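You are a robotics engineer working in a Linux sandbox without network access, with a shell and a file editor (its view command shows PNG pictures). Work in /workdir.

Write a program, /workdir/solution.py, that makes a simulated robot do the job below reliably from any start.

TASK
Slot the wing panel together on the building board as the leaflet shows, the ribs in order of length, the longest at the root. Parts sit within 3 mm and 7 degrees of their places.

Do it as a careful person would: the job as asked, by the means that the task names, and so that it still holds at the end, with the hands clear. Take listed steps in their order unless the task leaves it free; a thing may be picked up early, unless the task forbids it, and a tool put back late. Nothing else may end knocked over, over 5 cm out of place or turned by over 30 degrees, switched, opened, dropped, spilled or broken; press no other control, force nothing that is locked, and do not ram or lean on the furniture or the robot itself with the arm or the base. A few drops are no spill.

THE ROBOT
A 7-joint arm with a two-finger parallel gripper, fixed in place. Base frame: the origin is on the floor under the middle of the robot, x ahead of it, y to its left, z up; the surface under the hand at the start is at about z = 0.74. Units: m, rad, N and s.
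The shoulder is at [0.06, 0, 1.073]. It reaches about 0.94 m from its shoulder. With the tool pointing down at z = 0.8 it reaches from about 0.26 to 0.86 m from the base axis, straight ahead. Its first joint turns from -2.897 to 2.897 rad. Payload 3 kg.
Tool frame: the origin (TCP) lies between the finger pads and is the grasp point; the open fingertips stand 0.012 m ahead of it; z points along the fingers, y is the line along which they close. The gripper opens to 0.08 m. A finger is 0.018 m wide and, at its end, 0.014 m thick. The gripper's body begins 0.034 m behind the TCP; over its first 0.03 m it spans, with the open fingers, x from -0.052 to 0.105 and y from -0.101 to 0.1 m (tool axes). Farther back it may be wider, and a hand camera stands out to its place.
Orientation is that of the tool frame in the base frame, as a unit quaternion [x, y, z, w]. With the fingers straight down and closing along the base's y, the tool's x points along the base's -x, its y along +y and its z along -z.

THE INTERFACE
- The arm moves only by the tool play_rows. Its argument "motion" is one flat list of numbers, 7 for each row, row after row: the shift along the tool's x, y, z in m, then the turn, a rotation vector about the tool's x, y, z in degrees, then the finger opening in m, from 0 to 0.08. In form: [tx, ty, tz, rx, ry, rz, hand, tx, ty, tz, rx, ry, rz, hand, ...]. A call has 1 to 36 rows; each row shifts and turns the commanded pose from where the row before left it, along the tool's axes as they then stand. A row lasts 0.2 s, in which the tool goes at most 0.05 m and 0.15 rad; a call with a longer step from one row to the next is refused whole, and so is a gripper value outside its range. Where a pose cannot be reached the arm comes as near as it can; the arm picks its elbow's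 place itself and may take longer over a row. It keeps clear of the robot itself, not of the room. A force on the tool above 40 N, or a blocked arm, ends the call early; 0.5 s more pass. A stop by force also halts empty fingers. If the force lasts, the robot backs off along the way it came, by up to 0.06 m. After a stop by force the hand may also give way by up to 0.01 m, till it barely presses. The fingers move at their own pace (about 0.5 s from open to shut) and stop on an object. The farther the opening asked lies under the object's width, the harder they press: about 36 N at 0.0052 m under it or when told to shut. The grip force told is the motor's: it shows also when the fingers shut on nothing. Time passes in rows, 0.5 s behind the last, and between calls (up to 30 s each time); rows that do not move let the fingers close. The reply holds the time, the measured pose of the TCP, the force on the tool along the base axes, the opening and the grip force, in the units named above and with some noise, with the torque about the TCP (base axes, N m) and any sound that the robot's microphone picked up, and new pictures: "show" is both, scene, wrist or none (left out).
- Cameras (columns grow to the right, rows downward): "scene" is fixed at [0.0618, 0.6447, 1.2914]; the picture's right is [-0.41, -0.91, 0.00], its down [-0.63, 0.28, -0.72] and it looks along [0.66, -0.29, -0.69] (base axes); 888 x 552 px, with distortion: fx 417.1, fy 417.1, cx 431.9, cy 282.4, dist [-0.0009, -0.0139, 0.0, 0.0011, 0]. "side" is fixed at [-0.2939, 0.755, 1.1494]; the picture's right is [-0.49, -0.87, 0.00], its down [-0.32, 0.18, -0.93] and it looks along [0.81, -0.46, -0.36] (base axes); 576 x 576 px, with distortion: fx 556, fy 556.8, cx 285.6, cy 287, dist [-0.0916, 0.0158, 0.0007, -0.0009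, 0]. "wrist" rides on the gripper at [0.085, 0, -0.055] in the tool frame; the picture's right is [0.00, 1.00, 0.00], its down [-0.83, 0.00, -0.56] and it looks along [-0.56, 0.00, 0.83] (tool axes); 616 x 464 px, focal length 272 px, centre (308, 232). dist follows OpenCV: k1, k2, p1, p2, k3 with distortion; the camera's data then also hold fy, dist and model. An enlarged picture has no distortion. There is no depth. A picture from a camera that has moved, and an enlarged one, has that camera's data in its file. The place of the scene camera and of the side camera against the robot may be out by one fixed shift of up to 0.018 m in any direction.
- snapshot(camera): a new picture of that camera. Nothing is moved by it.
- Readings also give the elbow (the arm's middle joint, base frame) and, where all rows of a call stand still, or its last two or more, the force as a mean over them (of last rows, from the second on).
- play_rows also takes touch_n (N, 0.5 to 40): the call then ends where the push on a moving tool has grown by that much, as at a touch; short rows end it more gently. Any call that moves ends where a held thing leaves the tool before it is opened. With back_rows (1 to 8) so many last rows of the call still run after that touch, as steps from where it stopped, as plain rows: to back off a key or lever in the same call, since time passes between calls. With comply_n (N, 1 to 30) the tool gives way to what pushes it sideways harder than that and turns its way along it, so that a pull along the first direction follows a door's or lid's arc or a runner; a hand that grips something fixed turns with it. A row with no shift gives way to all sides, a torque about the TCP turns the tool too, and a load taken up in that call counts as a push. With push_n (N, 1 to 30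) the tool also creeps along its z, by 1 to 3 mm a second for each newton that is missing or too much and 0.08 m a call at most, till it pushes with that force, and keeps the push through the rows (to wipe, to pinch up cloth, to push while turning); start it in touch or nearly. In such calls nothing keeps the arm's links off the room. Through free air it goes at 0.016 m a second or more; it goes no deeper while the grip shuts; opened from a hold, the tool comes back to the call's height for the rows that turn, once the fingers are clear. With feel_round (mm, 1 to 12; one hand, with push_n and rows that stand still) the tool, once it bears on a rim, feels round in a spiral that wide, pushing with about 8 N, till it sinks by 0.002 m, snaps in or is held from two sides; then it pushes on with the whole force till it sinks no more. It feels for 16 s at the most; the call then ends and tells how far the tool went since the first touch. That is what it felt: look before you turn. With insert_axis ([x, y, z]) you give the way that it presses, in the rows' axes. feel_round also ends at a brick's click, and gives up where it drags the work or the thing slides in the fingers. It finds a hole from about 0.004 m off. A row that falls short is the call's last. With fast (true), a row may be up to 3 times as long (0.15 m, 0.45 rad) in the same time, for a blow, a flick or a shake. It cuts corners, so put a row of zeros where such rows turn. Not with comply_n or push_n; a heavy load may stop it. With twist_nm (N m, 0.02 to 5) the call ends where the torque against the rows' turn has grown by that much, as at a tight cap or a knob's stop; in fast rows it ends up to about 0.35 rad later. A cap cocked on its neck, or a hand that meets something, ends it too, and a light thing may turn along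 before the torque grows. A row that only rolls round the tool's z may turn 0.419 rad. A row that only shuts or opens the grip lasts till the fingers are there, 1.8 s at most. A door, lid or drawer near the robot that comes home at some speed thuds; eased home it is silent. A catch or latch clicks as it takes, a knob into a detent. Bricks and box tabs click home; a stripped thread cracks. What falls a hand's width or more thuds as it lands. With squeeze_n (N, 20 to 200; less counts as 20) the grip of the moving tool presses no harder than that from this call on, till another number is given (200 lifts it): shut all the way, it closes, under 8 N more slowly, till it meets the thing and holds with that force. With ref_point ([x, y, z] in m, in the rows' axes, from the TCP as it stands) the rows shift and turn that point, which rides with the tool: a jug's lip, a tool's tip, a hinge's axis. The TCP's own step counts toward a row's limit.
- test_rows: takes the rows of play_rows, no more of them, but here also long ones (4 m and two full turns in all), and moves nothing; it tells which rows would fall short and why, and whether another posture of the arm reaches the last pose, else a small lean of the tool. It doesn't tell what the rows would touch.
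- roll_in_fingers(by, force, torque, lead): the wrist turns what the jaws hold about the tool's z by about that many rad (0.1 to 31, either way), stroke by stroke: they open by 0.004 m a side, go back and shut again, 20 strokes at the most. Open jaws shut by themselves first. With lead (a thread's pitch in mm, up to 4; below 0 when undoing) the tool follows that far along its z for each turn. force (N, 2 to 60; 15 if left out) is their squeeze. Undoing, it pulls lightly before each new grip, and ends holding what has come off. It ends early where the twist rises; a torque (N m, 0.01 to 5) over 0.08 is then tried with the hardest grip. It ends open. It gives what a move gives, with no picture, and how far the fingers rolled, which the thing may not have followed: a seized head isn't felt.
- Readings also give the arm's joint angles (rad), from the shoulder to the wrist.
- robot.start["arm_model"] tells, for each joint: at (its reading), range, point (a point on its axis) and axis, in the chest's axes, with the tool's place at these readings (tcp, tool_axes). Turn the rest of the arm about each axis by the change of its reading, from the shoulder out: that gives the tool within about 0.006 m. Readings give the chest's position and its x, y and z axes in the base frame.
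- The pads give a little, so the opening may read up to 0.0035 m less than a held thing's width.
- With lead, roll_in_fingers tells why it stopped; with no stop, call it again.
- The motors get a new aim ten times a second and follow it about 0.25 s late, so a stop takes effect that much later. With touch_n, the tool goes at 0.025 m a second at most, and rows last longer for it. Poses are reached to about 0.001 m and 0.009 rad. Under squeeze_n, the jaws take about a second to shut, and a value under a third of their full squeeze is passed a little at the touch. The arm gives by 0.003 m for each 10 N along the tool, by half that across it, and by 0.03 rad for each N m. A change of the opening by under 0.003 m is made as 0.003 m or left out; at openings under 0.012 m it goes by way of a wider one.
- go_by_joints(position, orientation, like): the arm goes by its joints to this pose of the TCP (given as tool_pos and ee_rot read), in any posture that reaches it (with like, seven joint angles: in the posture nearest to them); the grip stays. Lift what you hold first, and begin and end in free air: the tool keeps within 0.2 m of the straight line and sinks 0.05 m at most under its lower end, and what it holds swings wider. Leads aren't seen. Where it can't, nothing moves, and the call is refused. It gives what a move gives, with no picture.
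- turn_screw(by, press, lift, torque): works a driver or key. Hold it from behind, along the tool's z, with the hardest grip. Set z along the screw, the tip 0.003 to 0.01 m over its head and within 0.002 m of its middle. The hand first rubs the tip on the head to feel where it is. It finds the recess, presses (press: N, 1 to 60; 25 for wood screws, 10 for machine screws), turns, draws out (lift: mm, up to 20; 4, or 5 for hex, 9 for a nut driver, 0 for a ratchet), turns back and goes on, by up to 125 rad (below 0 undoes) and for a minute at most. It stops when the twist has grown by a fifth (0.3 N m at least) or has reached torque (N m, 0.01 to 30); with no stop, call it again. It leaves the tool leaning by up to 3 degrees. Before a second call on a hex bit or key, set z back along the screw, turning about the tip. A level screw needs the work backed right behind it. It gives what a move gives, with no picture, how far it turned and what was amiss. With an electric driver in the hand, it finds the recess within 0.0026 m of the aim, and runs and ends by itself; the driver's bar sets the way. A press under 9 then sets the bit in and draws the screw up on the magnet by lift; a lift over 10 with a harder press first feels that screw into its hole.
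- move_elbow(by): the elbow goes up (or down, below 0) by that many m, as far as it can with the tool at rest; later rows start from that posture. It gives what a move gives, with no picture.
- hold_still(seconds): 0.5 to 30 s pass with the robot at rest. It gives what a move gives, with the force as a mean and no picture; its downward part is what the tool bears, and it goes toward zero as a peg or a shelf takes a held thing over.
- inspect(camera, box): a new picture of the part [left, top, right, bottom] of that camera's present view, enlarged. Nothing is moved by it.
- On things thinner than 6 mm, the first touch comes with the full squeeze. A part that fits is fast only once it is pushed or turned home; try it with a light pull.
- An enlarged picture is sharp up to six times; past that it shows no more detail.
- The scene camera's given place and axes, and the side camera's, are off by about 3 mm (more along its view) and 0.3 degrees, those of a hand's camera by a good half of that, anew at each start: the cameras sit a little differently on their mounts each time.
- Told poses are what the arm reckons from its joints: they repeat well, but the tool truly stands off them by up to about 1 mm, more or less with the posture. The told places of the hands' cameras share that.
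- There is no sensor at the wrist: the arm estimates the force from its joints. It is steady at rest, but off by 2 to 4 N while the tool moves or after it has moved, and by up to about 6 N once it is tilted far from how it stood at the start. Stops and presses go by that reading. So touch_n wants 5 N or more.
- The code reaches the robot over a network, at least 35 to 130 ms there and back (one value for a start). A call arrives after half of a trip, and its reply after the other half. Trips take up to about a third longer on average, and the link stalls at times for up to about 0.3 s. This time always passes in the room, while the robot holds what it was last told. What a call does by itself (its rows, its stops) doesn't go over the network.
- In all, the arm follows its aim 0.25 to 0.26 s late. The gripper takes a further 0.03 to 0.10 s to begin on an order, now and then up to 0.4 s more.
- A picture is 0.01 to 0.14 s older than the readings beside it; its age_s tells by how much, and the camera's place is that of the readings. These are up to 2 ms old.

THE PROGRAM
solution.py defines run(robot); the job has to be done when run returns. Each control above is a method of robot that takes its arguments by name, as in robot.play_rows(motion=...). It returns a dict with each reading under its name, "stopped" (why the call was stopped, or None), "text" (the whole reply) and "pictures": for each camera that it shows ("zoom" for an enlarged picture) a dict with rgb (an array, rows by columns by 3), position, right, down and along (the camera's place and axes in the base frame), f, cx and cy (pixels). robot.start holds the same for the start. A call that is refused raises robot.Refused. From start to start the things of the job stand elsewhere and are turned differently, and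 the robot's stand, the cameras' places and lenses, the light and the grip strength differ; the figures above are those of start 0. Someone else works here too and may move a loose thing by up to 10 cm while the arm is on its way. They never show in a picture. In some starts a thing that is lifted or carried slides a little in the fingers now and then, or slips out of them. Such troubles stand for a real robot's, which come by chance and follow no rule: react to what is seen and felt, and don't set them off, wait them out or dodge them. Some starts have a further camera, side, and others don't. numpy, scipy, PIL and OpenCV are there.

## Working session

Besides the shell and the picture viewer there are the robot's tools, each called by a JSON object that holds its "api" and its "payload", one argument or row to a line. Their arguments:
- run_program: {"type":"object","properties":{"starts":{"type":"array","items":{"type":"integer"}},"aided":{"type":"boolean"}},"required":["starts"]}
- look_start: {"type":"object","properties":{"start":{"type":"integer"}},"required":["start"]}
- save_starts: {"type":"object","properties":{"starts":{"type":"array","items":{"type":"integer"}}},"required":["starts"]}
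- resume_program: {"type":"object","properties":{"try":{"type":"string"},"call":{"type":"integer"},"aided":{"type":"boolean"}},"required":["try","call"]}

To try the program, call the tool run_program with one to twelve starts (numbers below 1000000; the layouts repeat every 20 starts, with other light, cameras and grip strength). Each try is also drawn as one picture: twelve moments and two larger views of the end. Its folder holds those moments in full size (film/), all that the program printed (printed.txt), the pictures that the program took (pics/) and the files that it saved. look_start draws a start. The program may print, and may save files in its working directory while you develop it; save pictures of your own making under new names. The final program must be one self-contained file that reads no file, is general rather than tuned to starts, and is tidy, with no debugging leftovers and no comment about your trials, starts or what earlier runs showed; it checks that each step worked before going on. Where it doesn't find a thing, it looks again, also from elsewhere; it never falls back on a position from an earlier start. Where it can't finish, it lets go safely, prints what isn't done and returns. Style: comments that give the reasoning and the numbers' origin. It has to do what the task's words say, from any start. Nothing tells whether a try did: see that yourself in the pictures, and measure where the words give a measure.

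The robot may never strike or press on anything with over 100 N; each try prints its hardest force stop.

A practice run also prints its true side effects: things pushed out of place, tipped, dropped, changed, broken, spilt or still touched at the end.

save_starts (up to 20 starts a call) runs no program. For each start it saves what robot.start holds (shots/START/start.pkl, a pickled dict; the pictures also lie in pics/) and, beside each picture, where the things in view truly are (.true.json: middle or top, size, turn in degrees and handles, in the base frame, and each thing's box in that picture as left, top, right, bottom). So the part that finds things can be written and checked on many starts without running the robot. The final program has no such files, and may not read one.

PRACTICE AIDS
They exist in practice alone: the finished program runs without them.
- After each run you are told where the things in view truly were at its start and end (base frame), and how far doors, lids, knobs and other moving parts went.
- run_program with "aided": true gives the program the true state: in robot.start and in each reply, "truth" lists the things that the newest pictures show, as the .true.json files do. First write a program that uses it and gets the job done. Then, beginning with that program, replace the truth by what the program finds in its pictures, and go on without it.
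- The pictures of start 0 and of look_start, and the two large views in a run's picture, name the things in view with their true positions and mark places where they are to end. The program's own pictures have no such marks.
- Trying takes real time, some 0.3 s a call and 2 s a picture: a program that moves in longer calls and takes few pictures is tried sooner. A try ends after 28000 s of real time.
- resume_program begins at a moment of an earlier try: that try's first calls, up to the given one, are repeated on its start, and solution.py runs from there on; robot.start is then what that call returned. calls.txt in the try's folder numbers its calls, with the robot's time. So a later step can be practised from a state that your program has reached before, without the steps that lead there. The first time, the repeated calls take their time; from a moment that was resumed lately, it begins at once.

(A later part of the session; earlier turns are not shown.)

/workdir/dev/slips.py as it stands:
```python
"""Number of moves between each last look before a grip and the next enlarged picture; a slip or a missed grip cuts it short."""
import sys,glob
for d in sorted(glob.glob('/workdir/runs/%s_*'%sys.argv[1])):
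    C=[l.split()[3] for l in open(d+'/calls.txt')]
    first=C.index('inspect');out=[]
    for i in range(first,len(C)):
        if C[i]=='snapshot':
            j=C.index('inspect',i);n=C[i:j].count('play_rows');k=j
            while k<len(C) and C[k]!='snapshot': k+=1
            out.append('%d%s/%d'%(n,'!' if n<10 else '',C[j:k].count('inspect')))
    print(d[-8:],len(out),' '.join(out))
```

{"api": "run_program", "payload": {
  "starts": [410,431,452,473,494,515,536,557,578,599]
}}

```text
start 410: the program ran to its end; ended at 804 s after 385 calls; force stops 0; side effects: none; picture: runs/043_start410/film.png
truly, at the start (base frame, m): main spar middle [0.266, 0.662, 0.749], turned 45.0 degrees; low spar middle [0.298, 0.633, 0.755], turned 46.0 degrees; trailing edge middle [0.36, 0.521, 0.752], turned 45.0 degrees; leading edge middle [0.332, 0.549, 0.753], turned 45.0 degrees; carbon spar middle [0.308, 0.568, 0.751], turned 45.0 degrees; wing rib middle [0.684, 0.076, 0.759], turned 45.0 degrees; wing rib middle [0.791, 0.211, 0.759], turned 45.0 degrees; wing rib middle [0.623, 0.111, 0.759], turned 49.0 degrees; wing rib middle [0.814, 0.178, 0.759], turned 45.0 degrees; wing rib middle [0.702, 0.038, 0.759], turned 45.0 degrees; wing rib middle [0.643, 0.092, 0.759], turned 45.0 degrees; wing rib middle [0.75, 0.227, 0.759], turned 45.0 degrees; wing servo middle [0.468, 0.494, 0.755], turned -40.0 degrees; wing servo middle [0.631, 0.435, 0.755], turned -109.0 degrees; battery deck middle [0.207, 0.674, 0.748], turned -45.0 degrees; wing leaflet middle [0.723, 0.56, 0.873], turned -48.0 degrees
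truly, at the end (base frame, m): main spar middle [0.452, 0.289, 0.759], turned 135.0 degrees; low spar middle [0.477, 0.314, 0.757], turned 135.0 degrees; trailing edge middle [0.52, 0.358, 0.754], turned 127.0 degrees; leading edge middle [0.425, 0.263, 0.759], turned 135.0 degrees; carbon spar middle [0.451, 0.289, 0.774], turned 135.0 degrees; wing rib middle [0.37, 0.419, 0.763], turned 45.0 degrees; wing rib middle [0.403, 0.381, 0.763], turned 45.0 degrees; wing rib middle [0.435, 0.343, 0.763], turned 45.0 degrees; wing rib middle [0.468, 0.305, 0.763], turned 45.0 degrees; wing rib middle [0.501, 0.268, 0.763], turned 45.0 degrees; wing rib middle [0.534, 0.23, 0.763], turned 45.0 degrees; wing rib middle [0.567, 0.192, 0.763], turned 45.0 degrees; wing servo middle [0.411, 0.354, 0.766], turned -46.0 degrees; wing servo middle [0.517, 0.247, 0.766], turned -45.0 degrees; wing leaflet middle [0.723, 0.56, 0.873], turned -48.0 degrees

start 431: the program ran to its end; ended at 1065 s after 464 calls; force stops 0; side effects: none; picture: runs/043_start431/film.png
truly, at the start (base frame, m): main spar middle [0.259, 0.693, 0.757], turned 45.0 degrees; low spar middle [0.282, 0.67, 0.755], turned 45.0 degrees; trailing edge middle [0.358, 0.6, 0.752], turned 44.0 degrees; leading edge middle [0.332, 0.62, 0.753], turned 45.0 degrees; carbon spar middle [0.306, 0.646, 0.751], turned 45.0 degrees; wing rib middle [0.684, 0.147, 0.759], turned 45.0 degrees; wing rib middle [0.791, 0.282, 0.759], turned 45.0 degrees; wing rib middle [0.622, 0.198, 0.759], turned 45.0 degrees; wing rib middle [0.814, 0.249, 0.759], turned 45.0 degrees; wing rib middle [0.702, 0.108, 0.759], turned 45.0 degrees; wing rib middle [0.643, 0.162, 0.759], turned 45.0 degrees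; wing rib middle [0.75, 0.298, 0.759], turned 45.0 degrees; wing servo middle [0.304, 0.803, 0.755], turned -13.0 degrees; wing servo middle [0.712, 0.447, 0.755], turned 131.0 degrees
truly, at the end (base frame, m): main spar middle [0.451, 0.36, 0.759], turned 135.0 degrees; low spar middle [0.477, 0.385, 0.757], turned 135.0 degrees; trailing edge middle [0.521, 0.429, 0.754], turned 127.0 degrees; leading edge middle [0.426, 0.334, 0.759], turned 135.0 degrees; carbon spar middle [0.452, 0.36, 0.774], turned 135.0 degrees; wing rib middle [0.37, 0.49, 0.763], turned 45.0 degrees; wing rib middle [0.403, 0.452, 0.763], turned 45.0 degrees; wing rib middle [0.436, 0.414, 0.763], turned 45.0 degrees; wing rib middle [0.468, 0.377, 0.763], turned 45.0 degrees; wing rib middle [0.501, 0.339, 0.763], turned 45.0 degrees; wing rib middle [0.534, 0.301, 0.763], turned 45.0 degrees; wing rib middle [0.567, 0.263, 0.763], turned 45.0 degrees; wing servo middle [0.517, 0.32, 0.766], turned -45.0 degrees; wing servo middle [0.41, 0.426, 0.766], turned -45.0 degrees; wing leaflet middle [0.744, 0.636, 0.873], turned -47.0 degrees

start 452: the program ran to its end; ended at 749 s after 378 calls; force stops 0; side effects: none; picture: runs/043_start452/film.png
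truly, at the start (base frame, m): main spar middle [0.523, 0.457, 0.757], turned 0.0 degrees; low spar middle [0.526, 0.419, 0.755], turned -2.0 degrees; trailing edge middle [0.523, 0.314, 0.752], turned 0.0 degrees; leading edge middle [0.526, 0.346, 0.753], turned -1.0 degrees; carbon spar middle [0.523, 0.39, 0.751], turned 0.0 degrees; wing rib middle [0.437, -0.23, 0.759], turned 0.0 degrees; wing rib middle [0.609, -0.21, 0.759], turned 0.0 degrees; wing rib middle [0.43, -0.15, 0.759], turned 0.0 degrees; wing rib middle [0.602, -0.25, 0.759], turned 0.0 degrees; wing rib middle [0.423, -0.27, 0.759], turned 0.0 degrees; wing rib middle [0.42, -0.19, 0.759], turned 0.0 degrees; wing rib middle [0.591, -0.17, 0.759], turned 0.0 degrees; wing servo middle [0.594, 0.099, 0.755], turned -100.0 degrees; wing servo middle [0.611, 0.006, 0.755], turned -93.0 degrees; wing leaflet middle [0.818, 0.083, 0.873], turned -91.0 degrees
truly, at the end (base frame, m): main spar middle [0.423, 0.085, 0.759], turned 90.0 degrees; low spar middle [0.459, 0.085, 0.757], turned 90.0 degrees; trailing edge middle [0.522, 0.086, 0.754], turned 82.0 degrees; leading edge middle [0.386, 0.086, 0.759], turned 90.0 degrees; carbon spar middle [0.423, 0.087, 0.774], turned 90.0 degrees; wing rib middle [0.457, 0.235, 0.763], turned 0.0 degrees; wing rib middle [0.453, 0.186, 0.763], turned 0.0 degrees; wing rib middle [0.45, 0.136, 0.763], turned 0.0 degrees; wing rib middle [0.447, 0.085, 0.763], turned 0.0 degrees; wing rib middle [0.443, 0.035, 0.763], turned 0.0 degrees; wing rib middle [0.44, -0.014, 0.763], turned 0.0 degrees; wing rib middle [0.436, -0.064, 0.763], turned 0.0 degrees; wing servo middle [0.441, 0.16, 0.766], turned -89.0 degrees; wing servo middle [0.441, 0.011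, 0.766], turned -89.0 degrees; wing leaflet middle [0.818, 0.083, 0.873], turned -91.0 degrees

start 473: the program ran to its end; ended at 847 s after 386 calls; force stops 0; side effects: none; picture: runs/043_start473/film.png
truly, at the start (base frame, m): main spar middle [0.158, 0.697, 0.749], turned 47.0 degrees; low spar middle [0.176, 0.634, 0.755], turned 45.0 degrees; trailing edge middle [0.252, 0.55, 0.752], turned 46.0 degrees; leading edge middle [0.227, 0.583, 0.753], turned 46.0 degrees; carbon spar middle [0.2, 0.61, 0.751], turned 45.0 degrees; wing rib middle [0.578, 0.111, 0.759], turned 45.0 degrees; wing rib middle [0.685, 0.247, 0.759], turned 45.0 degrees; wing rib middle [0.53, 0.151, 0.759], turned 42.0 degrees; wing rib middle [0.708, 0.213, 0.759], turned 45.0 degrees; wing rib middle [0.596, 0.073, 0.759], turned 45.0 degrees; wing rib middle [0.537, 0.127, 0.759], turned 45.0 degrees; wing rib middle [0.644, 0.263, 0.759], turned 45.0 degrees; wing servo middle [0.448, 0.49, 0.755], turned 1.0 degrees; wing servo middle [0.372, 0.557, 0.755], turned 16.0 degrees; white propeller middle [-0.09, 0.596, 0.747], turned -45.0 degrees; orange propeller middle [-0.057, 0.629, 0.747], turned -45.0 degrees
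truly, at the end (base frame, m): main spar middle [0.345, 0.324, 0.759], turned 135.0 degrees; low spar middle [0.37, 0.35, 0.757], turned 135.0 degrees; trailing edge middle [0.414, 0.394, 0.754], turned 127.0 degrees; leading edge middle [0.319, 0.299, 0.759], turned 135.0 degrees; carbon spar middle [0.344, 0.325, 0.774], turned 135.0 degrees; wing rib middle [0.263, 0.455, 0.763], turned 45.0 degrees; wing rib middle [0.296, 0.417, 0.763], turned 45.0 degrees; wing rib middle [0.329, 0.379, 0.763], turned 46.0 degrees; wing rib middle [0.362, 0.341, 0.763], turned 45.0 degrees; wing rib middle [0.395, 0.303, 0.763], turned 45.0 degrees; wing rib middle [0.428, 0.266, 0.763], turned 45.0 degrees; wing rib middle [0.461, 0.228, 0.763], turned 45.0 degrees; wing servo middle [0.305, 0.391, 0.766], turned -45.0 degrees; wing servo middle [0.41, 0.284, 0.766], turned -45.0 degrees; wing leaflet middle [0.593, 0.631, 0.873], turned -49.0 degrees

start 494: the program ran to its end; ended at 731 s after 367 calls; force stops 0; side effects: none; picture: runs/043_start494/film.png
truly, at the start (base frame, m): main spar middle [0.189, 0.825, 0.757], turned 45.0 degrees; low spar middle [0.211, 0.811, 0.755], turned 45.0 degrees; trailing edge middle [0.291, 0.739, 0.752], turned 44.0 degrees; leading edge middle [0.261, 0.762, 0.753], turned 45.0 degrees; carbon spar middle [0.238, 0.785, 0.751], turned 48.0 degrees; wing rib middle [0.613, 0.288, 0.759], turned 45.0 degrees; wing rib middle [0.72, 0.423, 0.759], turned 45.0 degrees; wing rib middle [0.545, 0.322, 0.759], turned 46.0 degrees; wing rib middle [0.744, 0.39, 0.759], turned 45.0 degrees; wing rib middle [0.632, 0.25, 0.759], turned 45.0 degrees; wing rib middle [0.573, 0.304, 0.759], turned 45.0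 degrees; wing rib middle [0.68, 0.439, 0.759], turned 45.0 degrees; wing servo middle [0.628, 0.556, 0.755], turned -44.0 degrees; wing servo middle [0.459, 0.678, 0.755], turned -104.0 degrees
truly, at the end (base frame, m): main spar middle [0.38, 0.501, 0.759], turned 135.0 degrees; low spar middle [0.406, 0.526, 0.757], turned 135.0 degrees; trailing edge middle [0.45, 0.571, 0.754], turned 127.0 degrees; leading edge middle [0.354, 0.475, 0.759], turned 135.0 degrees; carbon spar middle [0.38, 0.501, 0.774], turned 135.0 degrees; wing rib middle [0.299, 0.631, 0.763], turned 45.0 degrees; wing rib middle [0.332, 0.593, 0.763], turned 45.0 degrees; wing rib middle [0.364, 0.556, 0.763], turned 44.0 degrees; wing rib middle [0.397, 0.517, 0.763], turned 45.0 degrees; wing rib middle [0.43, 0.479, 0.763], turned 45.0 degrees; wing rib middle [0.462, 0.442, 0.763], turned 45.0 degrees; wing rib middle [0.495, 0.403, 0.763], turned 45.0 degrees; wing servo middle [0.34, 0.566, 0.766], turned -45.0 degrees; wing servo middle [0.447, 0.461, 0.766], turned -46.0 degrees; wing leaflet middle [0.624, 0.815, 0.873], turned -47.0 degrees

start 515: the program ran to its end; ended at 845 s after 398 calls; force stops 1, the hardest at 40 N; side effects: none; picture: runs/043_start515/film.png
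truly, at the start (base frame, m): main spar middle [0.188, 0.693, 0.757], turned 45.0 degrees; low spar middle [0.211, 0.67, 0.755], turned 45.0 degrees; trailing edge middle [0.281, 0.59, 0.752], turned 45.0 degrees; leading edge middle [0.261, 0.62, 0.753], turned 45.0 degrees; carbon spar middle [0.232, 0.639, 0.751], turned 43.0 degrees; wing rib middle [0.613, 0.147, 0.759], turned 45.0 degrees; wing rib middle [0.72, 0.282, 0.759], turned 45.0 degrees; wing rib middle [0.549, 0.178, 0.759], turned 49.0 degrees; wing rib middle [0.744, 0.249, 0.759], turned 45.0 degrees; wing rib middle [0.632, 0.108, 0.759], turned 45.0 degrees; wing rib middle [0.573, 0.162, 0.759], turned 45.0 degrees; wing rib middle [0.68, 0.298, 0.759], turned 45.0 degrees; wing servo middle [0.514, 0.521, 0.755], turned 172.0 degrees; wing servo middle [0.645, 0.069, 0.755], turned 124.0 degrees
truly, at the end (base frame, m): main spar middle [0.381, 0.359, 0.759], turned 135.0 degrees; low spar middle [0.406, 0.385, 0.757], turned 135.0 degrees; trailing edge middle [0.45, 0.429, 0.754], turned 127.0 degrees; leading edge middle [0.355, 0.334, 0.759], turned 135.0 degrees; carbon spar middle [0.381, 0.36, 0.774], turned 135.0 degrees; wing rib middle [0.299, 0.49, 0.763], turned 45.0 degrees; wing rib middle [0.332, 0.452, 0.763], turned 45.0 degrees; wing rib middle [0.365, 0.414, 0.763], turned 45.0 degrees; wing rib middle [0.398, 0.377, 0.763], turned 45.0 degrees; wing rib middle [0.431, 0.339, 0.763], turned 45.0 degrees; wing rib middle [0.463, 0.301, 0.763], turned 45.0 degrees; wing rib middle [0.496, 0.263, 0.763], turned 45.0 degrees; wing servo middle [0.447, 0.319, 0.766], turned -45.0 degrees; wing servo middle [0.34, 0.426, 0.766], turned -45.0 degrees; wing leaflet middle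 [0.67, 0.582, 0.873], turned -49.0 degrees

start 536: the program ran to its end; ended at 788 s after 374 calls; force stops 0; side effects: none; picture: runs/043_start536/film.png
truly, at the start (base frame, m): main spar middle [0.188, 0.622, 0.757], turned 45.0 degrees; low spar middle [0.245, 0.621, 0.755], turned 45.0 degrees; trailing edge middle [0.29, 0.526, 0.752], turned 42.0 degrees; leading edge middle [0.261, 0.549, 0.753], turned 45.0 degrees; carbon spar middle [0.235, 0.575, 0.751], turned 45.0 degrees; wing rib middle [0.613, 0.076, 0.759], turned 45.0 degrees; wing rib middle [0.72, 0.211, 0.759], turned 45.0 degrees; wing rib middle [0.552, 0.127, 0.759], turned 45.0 degrees; wing rib middle [0.744, 0.178, 0.759], turned 45.0 degrees; wing rib middle [0.632, 0.038, 0.759], turned 45.0 degrees; wing rib middle [0.573, 0.092, 0.759], turned 45.0 degrees; wing rib middle [0.68, 0.227, 0.759], turned 45.0 degrees; wing servo middle [0.556, 0.392, 0.755], turned -59.0 degrees; wing servo middle [0.536, 0.46, 0.755], turned -66.0 degrees; white propeller middle [-0.054, 0.561, 0.747], turned -45.0 degrees; orange propeller middle [-0.022, 0.593, 0.747], turned -45.0 degrees
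truly, at the end (base frame, m): main spar middle [0.381, 0.289, 0.759], turned 135.0 degrees; low spar middle [0.406, 0.314, 0.757], turned 135.0 degrees; trailing edge middle [0.45, 0.358, 0.754], turned 127.0 degrees; leading edge middle [0.355, 0.263, 0.759], turned 135.0 degrees; carbon spar middle [0.381, 0.289, 0.774], turned 135.0 degrees; wing rib middle [0.299, 0.419, 0.763], turned 45.0 degrees; wing rib middle [0.332, 0.381, 0.763], turned 45.0 degrees; wing rib middle [0.365, 0.343, 0.763], turned 45.0 degrees; wing rib middle [0.398, 0.306, 0.763], turned 45.0 degrees; wing rib middle [0.431, 0.268, 0.763], turned 45.0 degrees; wing rib middle [0.464, 0.23, 0.763], turned 44.0 degrees; wing rib middle [0.496, 0.192, 0.763], turned 45.0 degrees; wing servo middle [0.446, 0.248, 0.766], turned -45.0 degrees; wing servo middle [0.34, 0.354, 0.766], turned -45.0 degrees; wing leaflet middle [0.682, 0.545, 0.873], turned -48.0 degrees

start 557: the program ran to its end; ended at 888 s after 402 calls; force stops 0; side effects: none; picture: runs/043_start557/film.png
truly, at the start (base frame, m): main spar middle [0.223, 0.658, 0.757], turned 45.0 degrees; low spar middle [0.25, 0.624, 0.755], turned 45.0 degrees; trailing edge middle [0.306, 0.533, 0.752], turned 49.0 degrees; leading edge middle [0.296, 0.585, 0.753], turned 45.0 degrees; carbon spar middle [0.271, 0.61, 0.751], turned 45.0 degrees; wing rib middle [0.649, 0.111, 0.759], turned 45.0 degrees; wing rib middle [0.756, 0.247, 0.759], turned 45.0 degrees; wing rib middle [0.587, 0.163, 0.759], turned 45.0 degrees; wing rib middle [0.779, 0.213, 0.759], turned 45.0 degrees; wing rib middle [0.667, 0.073, 0.759], turned 45.0 degrees; wing rib middle [0.608, 0.127, 0.759], turned 45.0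 degrees; wing rib middle [0.715, 0.263, 0.759], turned 45.0 degrees; wing servo middle [0.529, 0.469, 0.755], turned -125.0 degrees; wing servo middle [0.833, 0.19, 0.755], turned -60.0 degrees
truly, at the end (base frame, m): main spar middle [0.416, 0.324, 0.759], turned 135.0 degrees; low spar middle [0.442, 0.349, 0.757], turned 135.0 degrees; trailing edge middle [0.485, 0.394, 0.754], turned 127.0 degrees; leading edge middle [0.39, 0.299, 0.759], turned 135.0 degrees; carbon spar middle [0.415, 0.325, 0.774], turned 135.0 degrees; wing rib middle [0.335, 0.454, 0.763], turned 45.0 degrees; wing rib middle [0.368, 0.417, 0.763], turned 45.0 degrees; wing rib middle [0.401, 0.379, 0.763], turned 45.0 degrees; wing rib middle [0.433, 0.341, 0.763], turned 45.0 degrees; wing rib middle [0.466, 0.303, 0.763], turned 45.0 degrees; wing rib middle [0.499, 0.265, 0.763], turned 45.0 degrees; wing rib middle [0.532, 0.227, 0.763], turned 45.0 degrees; wing servo middle [0.482, 0.283, 0.766], turned -45.0 degrees; wing servo middle [0.376, 0.39, 0.766], turned -45.0 degrees; wing leaflet middle [0.666, 0.571, 0.873], turned -45.0 degrees

start 578: the program ran to its end; ended at 765 s after 368 calls; force stops 0; side effects: none; picture: runs/043_start578/film.png
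truly, at the start (base frame, m): main spar middle [0.297, 0.643, 0.757], turned 45.0 degrees; low spar middle [0.282, 0.599, 0.755], turned 45.0 degrees; trailing edge middle [0.333, 0.499, 0.752], turned 46.0 degrees; leading edge middle [0.332, 0.549, 0.753], turned 45.0 degrees; carbon spar middle [0.31, 0.572, 0.751], turned 48.0 degrees; wing rib middle [0.684, 0.076, 0.759], turned 45.0 degrees; wing rib middle [0.791, 0.211, 0.759], turned 45.0 degrees; wing rib middle [0.624, 0.105, 0.759], turned 44.0 degrees; wing rib middle [0.814, 0.178, 0.759], turned 45.0 degrees; wing rib middle [0.702, 0.038, 0.759], turned 45.0 degrees; wing rib middle [0.643, 0.092, 0.759], turned 45.0 degrees; wing rib middle [0.75, 0.227, 0.759], turned 45.0 degrees; wing servo middle [0.539, 0.443, 0.755], turned 157.0 degrees; wing servo middle [0.631, 0.395, 0.755], turned -174.0 degrees
truly, at the end (base frame, m): main spar middle [0.451, 0.289, 0.759], turned 135.0 degrees; low spar middle [0.477, 0.314, 0.757], turned 135.0 degrees; trailing edge middle [0.521, 0.359, 0.754], turned 127.0 degrees; leading edge middle [0.425, 0.263, 0.759], turned 135.0 degrees; carbon spar middle [0.451, 0.289, 0.774], turned 135.0 degrees; wing rib middle [0.369, 0.419, 0.763], turned 45.0 degrees; wing rib middle [0.402, 0.381, 0.763], turned 45.0 degrees; wing rib middle [0.435, 0.343, 0.763], turned 45.0 degrees; wing rib middle [0.468, 0.305, 0.763], turned 45.0 degrees; wing rib middle [0.501, 0.267, 0.763], turned 46.0 degrees; wing rib middle [0.534, 0.23, 0.763], turned 46.0 degrees; wing rib middle [0.567, 0.192, 0.763], turned 45.0 degrees; wing servo middle [0.412, 0.354, 0.766], turned -45.0 degrees; wing servo middle [0.517, 0.248, 0.766], turned -46.0 degrees; wing leaflet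 middle [0.724, 0.528, 0.873], turned -49.0 degrees

start 599: the program ran to its end; ended at 746 s after 366 calls; force stops 0; side effects: none; picture: runs/043_start599/film.png
truly, at the start (base frame, m): main spar middle [0.17, 0.757, 0.754], turned 48.0 degrees; low spar middle [0.176, 0.705, 0.755], turned 45.0 degrees; trailing edge middle [0.228, 0.595, 0.752], turned 41.0 degrees; leading edge middle [0.226, 0.655, 0.753], turned 45.0 degrees; carbon spar middle [0.2, 0.681, 0.751], turned 45.0 degrees; wing rib middle [0.578, 0.182, 0.759], turned 45.0 degrees; wing rib middle [0.685, 0.317, 0.759], turned 45.0 degrees; wing rib middle [0.523, 0.211, 0.759], turned 45.0 degrees; wing rib middle [0.708, 0.284, 0.759], turned 45.0 degrees; wing rib middle [0.596, 0.144, 0.759], turned 45.0 degrees; wing rib middle [0.537, 0.198, 0.759], turned 45.0 degrees; wing rib middle [0.644, 0.333, 0.759], turned 45.0 degrees; wing servo middle [0.435, 0.585, 0.755], turned 107.0 degrees; wing servo middle [0.526, 0.504, 0.755], turned 18.0 degrees
truly, at the end (base frame, m): main spar middle [0.345, 0.395, 0.759], turned 135.0 degrees; low spar middle [0.37, 0.421, 0.757], turned 135.0 degrees; trailing edge middle [0.415, 0.465, 0.754], turned 127.0 degrees; leading edge middle [0.32, 0.368, 0.759], turned 135.0 degrees; carbon spar middle [0.346, 0.394, 0.774], turned 135.0 degrees; wing rib middle [0.263, 0.526, 0.763], turned 46.0 degrees; wing rib middle [0.296, 0.488, 0.763], turned 46.0 degrees; wing rib middle [0.329, 0.45, 0.763], turned 45.0 degrees; wing rib middle [0.362, 0.412, 0.763], turned 45.0 degrees; wing rib middle [0.395, 0.374, 0.763], turned 46.0 degrees; wing rib middle [0.428, 0.337, 0.763], turned 45.0 degrees; wing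 rib middle [0.461, 0.299, 0.763], turned 45.0 degrees; wing servo middle [0.41, 0.355, 0.766], turned -45.0 degrees; wing servo middle [0.305, 0.461, 0.766], turned -45.0 degrees; wing leaflet middle [0.652, 0.639, 0.873], turned -48.0 degrees
```

```bash
cd /workdir && python3 dev/slips.py 043; cat runs/043_*/printed.txt; md5sum solution.py
```

```text
start410 15 12/4 12/4 11/4 13/2 11/4 11/4 11/4 11/4 11/4 11/4 12/4 12/4 11/6 11/4 11/4
start431 16 11/4 11/4 12/4 12/4 11/4 11/4 11/4 8!/8 6!/12 11/4 11/4 11/4 11/4 11/8 14/4 15/4
start452 14 11/4 11/4 12/4 14/4 12/4 11/4 11/4 11/4 12/4 12/4 11/4 12/6 12/4 11/4
start473 14 14/4 14/4 13/4 11/4 11/4 11/4 12/4 11/4 11/4 11/4 15/4 15/8 14/4 14/4
start494 14 11/4 11/4 15/4 12/4 12/4 11/4 11/4 12/4 11/4 11/4 11/4 11/6 12/4 12/4
start515 14 12/4 12/4 11/4 11/4 11/4 11/4 15/4 11/4 12/4 11/4 11/4 11/10 12/4 14/4
start536 14 11/4 12/4 14/4 12/4 12/4 12/4 12/4 11/4 11/4 11/4 11/4 11/6 11/4 11/4
start557 15 11/4 12/4 12/4 14/4 14/4 12/4 11/4 11/4 12/4 12/4 6!/4 14/4 12/6 11/4 14/4
start578 14 11/4 11/4 11/4 11/4 11/4 12/4 12/4 11/4 11/4 11/4 12/4 12/6 11/4 11/4
start599 14 11/4 12/4 11/4 11/4 12/4 11/4 12/4 12/4 12/4 11/4 11/4 12/6 12/4 11/4
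1b95a495f429540af3fa3422b5970eca  solution.py
```

```bash
cd /workdir && md5sum solution.py && wc -l solution.py && ls && ls -d */043* */042* 2>/dev/null | head -40; cat /tmp/m.py 2>/dev/null; cat dev/slips.py
```

```text
1b95a495f429540af3fa3422b5970eca  solution.py
1742 solution.py
dev
pics
runs
shots
solution.py
src
start0
runs/042_start200
runs/042_start221
runs/042_start242
runs/042_start263
runs/042_start284
runs/042_start305
runs/042_start326
runs/042_start347
runs/042_start368
runs/042_start389
runs/043_start410
runs/043_start431
runs/043_start452
runs/043_start473
runs/043_start494
runs/043_start515
runs/043_start536
runs/043_start557
runs/043_start578
runs/043_start599
import sys,json,glob,cv2,numpy as np
r=glob.glob('/workdir/runs/'+sys.argv[1].replace('_','_start'))[0]
files=[f for f in sorted(glob.glob(r+'/pics/*.png')) if not f.split('/')[-1].startswith('000_')]
ims=[cv2.imread(files[int(i)]) for i in sys.argv[2:]]
ims=[cv2.resize(im,(600,int(600*im.shape[0]/im.shape[1]))) for im in ims]
h=max(i.shape[0] for i in ims)
ims=[np.pad(i,((0,h-i.shape[0]),(0,0),(0,0))) for i in ims]
cv2.imwrite('/tmp/m.png',np.vstack([np.hstack(ims[k:k+2]) for k in range(0,len(ims),2)]))
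"""Number of moves between each last look before a grip and the next enlarged picture; a slip or a missed grip cuts it short."""
import sys,glob
for d in sorted(glob.glob('/workdir/runs/%s_*'%sys.argv[1])):
    C=[l.split()[3] for l in open(d+'/calls.txt')]
    first=C.index('inspect');out=[]
    for i in range(first,len(C)):
        if C[i]=='snapshot':
            j=C.index('inspect',i);n=C[i:j].count('play_rows');k=j
            while k<len(C) and C[k]!='snapshot': k+=1
            out.append('%d%s/%d'%(n,'!' if n<10 else '',C[j:k].count('inspect')))
    print(d[-8:],len(out),' '.join(out))
```

```bash
cd /workdir && python3 dev/slips.py 043; for s in 410 431 515 557; do echo == $s; ls runs/043_start$s; cat runs/043_start$s/printed.txt; done; grep -n -i -E "stop|force" runs/043_start515/calls.txt | head; head -5 runs/043_start515/calls.txt
```

```text
start410 15 12/4 12/4 11/4 13/2 11/4 11/4 11/4 11/4 11/4 11/4 12/4 12/4 11/6 11/4 11/4
start431 16 11/4 11/4 12/4 12/4 11/4 11/4 11/4 8!/8 6!/12 11/4 11/4 11/4 11/4 11/8 14/4 15/4
start452 14 11/4 11/4 12/4 14/4 12/4 11/4 11/4 11/4 12/4 12/4 11/4 12/6 12/4 11/4
start473 14 14/4 14/4 13/4 11/4 11/4 11/4 12/4 11/4 11/4 11/4 15/4 15/8 14/4 14/4
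start494 14 11/4 11/4 15/4 12/4 12/4 11/4 11/4 12/4 11/4 11/4 11/4 11/6 12/4 12/4
start515 14 12/4 12/4 11/4 11/4 11/4 11/4 15/4 11/4 12/4 11/4 11/4 11/10 12/4 14/4
start536 14 11/4 12/4 14/4 12/4 12/4 12/4 12/4 11/4 11/4 11/4 11/4 11/6 11/4 11/4
start557 15 11/4 12/4 12/4 14/4 14/4 12/4 11/4 11/4 12/4 12/4 6!/4 14/4 12/6 11/4 14/4
start578 14 11/4 11/4 11/4 11/4 11/4 12/4 12/4 11/4 11/4 11/4 12/4 12/6 11/4 11/4
start599 14 11/4 12/4 11/4 11/4 12/4 11/4 12/4 12/4 12/4 11/4 11/4 12/6 12/4 11/4
== 410
calls.txt
film
film.png
pics
printed.txt
solution.py
== 431
calls.txt
film
film.png
pics
printed.txt
solution.py
== 515
calls.txt
film
film.png
pics
printed.txt
solution.py
== 557
calls.txt
film
film.png
pics
printed.txt
solution.py
1 4.2 s play_rows
2 4.3 s snapshot
3 7.5 s play_rows
4 7.7 s snapshot
5 10.6 s play_rows
```

```bash
cd /workdir && for s in 431 557 410 515; do echo == $s; python3 - <<EOF
import glob
d='/workdir/runs/043_start$s'
files=[f.split('/')[-1] for f in sorted(glob.glob(d+'/pics/*.png')) if not f.split('/')[-1].startswith('000_')]
C=[l.split() for l in open(d+'/calls.txt')]
P=[(c[0],c[1],c[3]) for c in C if c[3] in('snapshot','inspect')]
print(len(files),len(P))
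print(' '.join('%d:%s'%(i,f[:-4]) for i,f in enumerate(files)))
print([(i,p[0],p[1]) for i,p in enumerate(P) if p[2]=='snapshot'])
EOF
done
```

```text
== 431
118 118
0:002_wrist 1:005_wrist 2:007_wrist 3:010_wrist 4:012_wrist 5:015_wrist 6:017_wrist 7:020_wrist 8:022_wrist 9:025_wrist 10:028_zoom 11:032_zoom 12:036_zoom 13:039_zoom 14:043_zoom 15:047_zoom 16:051_zoom 17:054_zoom 18:057_zoom 19:060_zoom 20:062_zoom 21:066_zoom 22:068_wrist 23:083_zoom 24:087_zoom 25:089_zoom 26:093_zoom 27:095_wrist 28:110_zoom 29:113_zoom 30:115_zoom 31:119_zoom 32:121_wrist 33:136_zoom 34:139_zoom 35:141_zoom 36:145_zoom 37:147_wrist 38:162_zoom 39:165_zoom 40:167_zoom 41:170_zoom 42:173_wrist 43:187_zoom 44:189_zoom 45:191_zoom 46:195_zoom 47:197_wrist 48:210_zoom 49:213_zoom 50:215_zoom 51:219_zoom 52:221_wrist 53:235_zoom 54:237_zoom 55:239_zoom 56:243_zoom 57:245_wrist 58:255_zoom 59:258_zoom 60:260_zoom 61:263_zoom 62:272_zoom 63:274_zoom 64:278_zoom 65:281_zoom 66:283_wrist 67:291_zoom 68:294_zoom 69:296_zoom 70:299_zoom 71:309_zoom 72:311_zoom 73:313_zoom 74:317_zoom 75:324_zoom 76:327_zoom 77:331_zoom 78:333_zoom 79:335_wrist 80:348_zoom 81:351_zoom 82:353_zoom 83:356_zoom 84:358_wrist 85:370_zoom 86:374_zoom 87:377_zoom 88:380_zoom 89:382_wrist 90:395_zoom 91:398_zoom 92:400_zoom 93:403_zoom 94:405_wrist 95:418_zoom 96:421_zoom 97:424_zoom 98:427_zoom 99:429_wrist 100:442_zoom 101:444_zoom 102:448_zoom 103:451_zoom 104:453_zoom 105:456_zoom 106:458_zoom 107:461_zoom 108:463_wrist 109:479_zoom 110:482_zoom 111:484_zoom 112:487_zoom 113:489_wrist 114:507_zoom 115:509_zoom 116:511_zoom 117:514_zoom
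[(0, '2', '4.4'), (1, '4', '7.7'), (2, '6', '10.8'), (3, '8', '14.8'), (4, '10', '18.9'), (5, '12', '21.4'), (6, '14', '25.5'), (7, '16', '29.5'), (8, '18', '32.6'), (9, '20', '35.7'), (22, '53', '137.4'), (27, '75', '184.2'), (32, '97', '231.5'), (37, '120', '280.1'), (42, '143', '326.9'), (47, '165', '373.3'), (52, '187', '419.3'), (57, '209', '466.7'), (66, '244', '562.6'), (79, '292', '700.1'), (84, '314', '744.7'), (89, '337', '790.2'), (94, '359', '831.9'), (99, '382', '879.3'), (108, '415', '951.8'), (113, '440', '1006.2')]
== 557
99 99
0:002_wrist 1:005_wrist 2:007_wrist 3:010_wrist 4:012_wrist 5:015_wrist 6:017_wrist 7:020_wrist 8:022_wrist 9:025_wrist 10:028_zoom 11:032_zoom 12:035_zoom 13:039_zoom 14:042_zoom 15:046_zoom 16:050_zoom 17:053_zoom 18:056_zoom 19:059_zoom 20:061_zoom 21:065_zoom 22:067_wrist 23:083_zoom 24:087_zoom 25:090_zoom 26:093_zoom 27:095_wrist 28:111_zoom 29:114_zoom 30:116_zoom 31:120_zoom 32:122_wrist 33:137_zoom 34:139_zoom 35:141_zoom 36:145_zoom 37:147_wrist 38:164_zoom 39:166_zoom 40:169_zoom 41:172_zoom 42:174_wrist 43:191_zoom 44:193_zoom 45:197_zoom 46:199_zoom 47:201_wrist 48:215_zoom 49:217_zoom 50:220_zoom 51:223_zoom 52:225_wrist 53:239_zoom 54:241_zoom 55:243_zoom 56:247_zoom 57:249_wrist 58:263_zoom 59:265_zoom 60:267_zoom 61:270_zoom 62:272_wrist 63:287_zoom 64:289_zoom 65:292_zoom 66:295_zoom 67:297_wrist 68:312_zoom 69:314_zoom 70:316_zoom 71:319_zoom 72:321_wrist 73:329_zoom 74:332_zoom 75:334_zoom 76:337_zoom 77:340_wrist 78:356_zoom 79:360_zoom 80:363_zoom 81:366_zoom 82:369_wrist 83:384_zoom 84:387_zoom 85:390_zoom 86:392_zoom 87:395_zoom 88:399_zoom 89:401_wrist 90:413_zoom 91:416_zoom 92:418_zoom 93:422_zoom 94:424_wrist 95:440_zoom 96:444_zoom 97:447_zoom 98:450_zoom
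[(0, '2', '4.2'), (1, '4', '7.6'), (2, '6', '10.7'), (3, '8', '14.7'), (4, '10', '18.7'), (5, '12', '21.1'), (6, '14', '25.2'), (7, '16', '29.2'), (8, '18', '32.2'), (9, '20', '35.3'), (22, '52', '135.9'), (27, '75', '182.0'), (32, '98', '228.7'), (37, '120', '276.5'), (42, '144', '330.9'), (47, '168', '395.2'), (52, '190', '441.0'), (57, '212', '486.0'), (62, '234', '529.9'), (67, '257', '574.6'), (72, '280', '620.3'), (77, '297', '659.9'), (82, '325', '725.6'), (89, '355', '786.5'), (94, '377', '832.4')]
== 410
97 97
0:002_wrist 1:005_wrist 2:007_wrist 3:010_wrist 4:012_wrist 5:015_wrist 6:017_wrist 7:020_wrist 8:022_wrist 9:025_wrist 10:028_zoom 11:032_zoom 12:035_zoom 13:039_zoom 14:042_zoom 15:046_zoom 16:050_zoom 17:053_zoom 18:056_zoom 19:060_zoom 20:064_zoom 21:068_zoom 22:070_wrist 23:086_zoom 24:089_zoom 25:092_zoom 26:095_zoom 27:098_wrist 28:114_zoom 29:116_zoom 30:119_zoom 31:122_zoom 32:125_wrist 33:138_zoom 34:142_zoom 35:144_zoom 36:147_zoom 37:150_wrist 38:166_zoom 39:169_zoom 40:171_wrist 41:184_zoom 42:187_zoom 43:190_zoom 44:193_zoom 45:195_wrist 46:209_zoom 47:211_zoom 48:214_zoom 49:217_zoom 50:219_wrist 51:232_zoom 52:234_zoom 53:237_zoom 54:240_zoom 55:242_wrist 56:255_zoom 57:257_zoom 58:259_zoom 59:263_zoom 60:265_wrist 61:279_zoom 62:281_zoom 63:283_zoom 64:286_zoom 65:288_wrist 66:301_zoom 67:303_zoom 68:305_zoom 69:309_zoom 70:311_wrist 71:324_zoom 72:327_zoom 73:329_zoom 74:332_zoom 75:334_wrist 76:348_zoom 77:350_zoom 78:352_zoom 79:354_zoom 80:356_wrist 81:370_zoom 82:372_zoom 83:375_zoom 84:378_zoom 85:380_zoom 86:383_zoom 87:386_wrist 88:399_zoom 89:402_zoom 90:406_zoom 91:409_zoom 92:411_wrist 93:424_zoom 94:427_zoom 95:429_zoom 96:432_zoom
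[(0, '2', '4.2'), (1, '4', '7.3'), (2, '6', '10.2'), (3, '8', '14.2'), (4, '10', '18.1'), (5, '12', '20.6'), (6, '14', '24.6'), (7, '16', '28.6'), (8, '18', '31.7'), (9, '20', '34.6'), (22, '54', '137.1'), (27, '77', '183.4'), (32, '100', '229.7'), (37, '122', '275.8'), (40, '141', '319.8'), (45, '163', '364.0'), (50, '185', '408.8'), (55, '206', '451.7'), (60, '227', '495.3'), (65, '249', '538.6'), (70, '270', '580.5'), (75, '292', '623.5'), (80, '313', '660.8'), (87, '341', '715.7'), (92, '365', '766.3')]
== 515
99 99
0:002_wrist 1:005_wrist 2:007_wrist 3:010_wrist 4:012_wrist 5:015_wrist 6:017_wrist 7:020_wrist 8:022_wrist 9:024_wrist 10:027_wrist 11:031_zoom 12:035_zoom 13:038_zoom 14:042_zoom 15:045_zoom 16:049_zoom 17:053_zoom 18:057_zoom 19:060_zoom 20:064_zoom 21:068_zoom 22:072_zoom 23:074_wrist 24:091_zoom 25:093_zoom 26:096_zoom 27:099_zoom 28:102_wrist 29:118_zoom 30:121_zoom 31:125_zoom 32:128_zoom 33:131_wrist 34:145_zoom 35:149_zoom 36:151_zoom 37:155_zoom 38:157_wrist 39:170_zoom 40:174_zoom 41:177_zoom 42:180_zoom 43:183_wrist 44:196_zoom 45:198_zoom 46:200_zoom 47:203_zoom 48:206_wrist 49:219_zoom 50:221_zoom 51:223_zoom 52:226_zoom 53:229_wrist 54:246_zoom 55:248_zoom 56:250_zoom 57:254_zoom 58:256_wrist 59:270_zoom 60:272_zoom 61:274_zoom 62:277_zoom 63:279_wrist 64:294_zoom 65:296_zoom 66:299_zoom 67:302_zoom 68:304_wrist 69:318_zoom 70:320_zoom 71:322_zoom 72:325_zoom 73:327_wrist 74:341_zoom 75:344_zoom 76:347_zoom 77:350_zoom 78:353_wrist 79:366_zoom 80:370_zoom 81:373_zoom 82:376_zoom 83:379_zoom 84:381_zoom 85:383_zoom 86:386_zoom 87:390_zoom 88:392_zoom 89:394_wrist 90:408_zoom 91:412_zoom 92:415_zoom 93:418_zoom 94:420_wrist 95:437_zoom 96:440_zoom 97:443_zoom 98:446_zoom
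[(0, '2', '4.3'), (1, '4', '7.7'), (2, '6', '10.7'), (3, '8', '13.5'), (4, '10', '16.1'), (5, '12', '20.2'), (6, '14', '24.2'), (7, '16', '27.2'), (8, '18', '30.1'), (9, '20', '32.2'), (10, '22', '34.9'), (23, '57', '140.8'), (28, '80', '187.3'), (33, '105', '235.4'), (38, '128', '284.6'), (43, '151', '331.2'), (48, '172', '375.4'), (53, '193', '421.1'), (58, '218', '476.6'), (63, '240', '521.5'), (68, '263', '565.8'), (73, '285', '610.1'), (78, '309', '660.4'), (89, '348', '742.9'), (94, '373', '791.8')]
```

```bash
cd /workdir && python3 /tmp/m.py 043_431 57 58 62 64 66 67 75 79 && cp /tmp/m.png /tmp/m431.png; python3 /tmp/m.py 043_557 72 73 75 77 && cp /tmp/m.png /tmp/m557.png; python3 /tmp/m.py 043_410 32 33 37 38 && cp /tmp/m.png /tmp/m410.png
```

```text
(no output)
```

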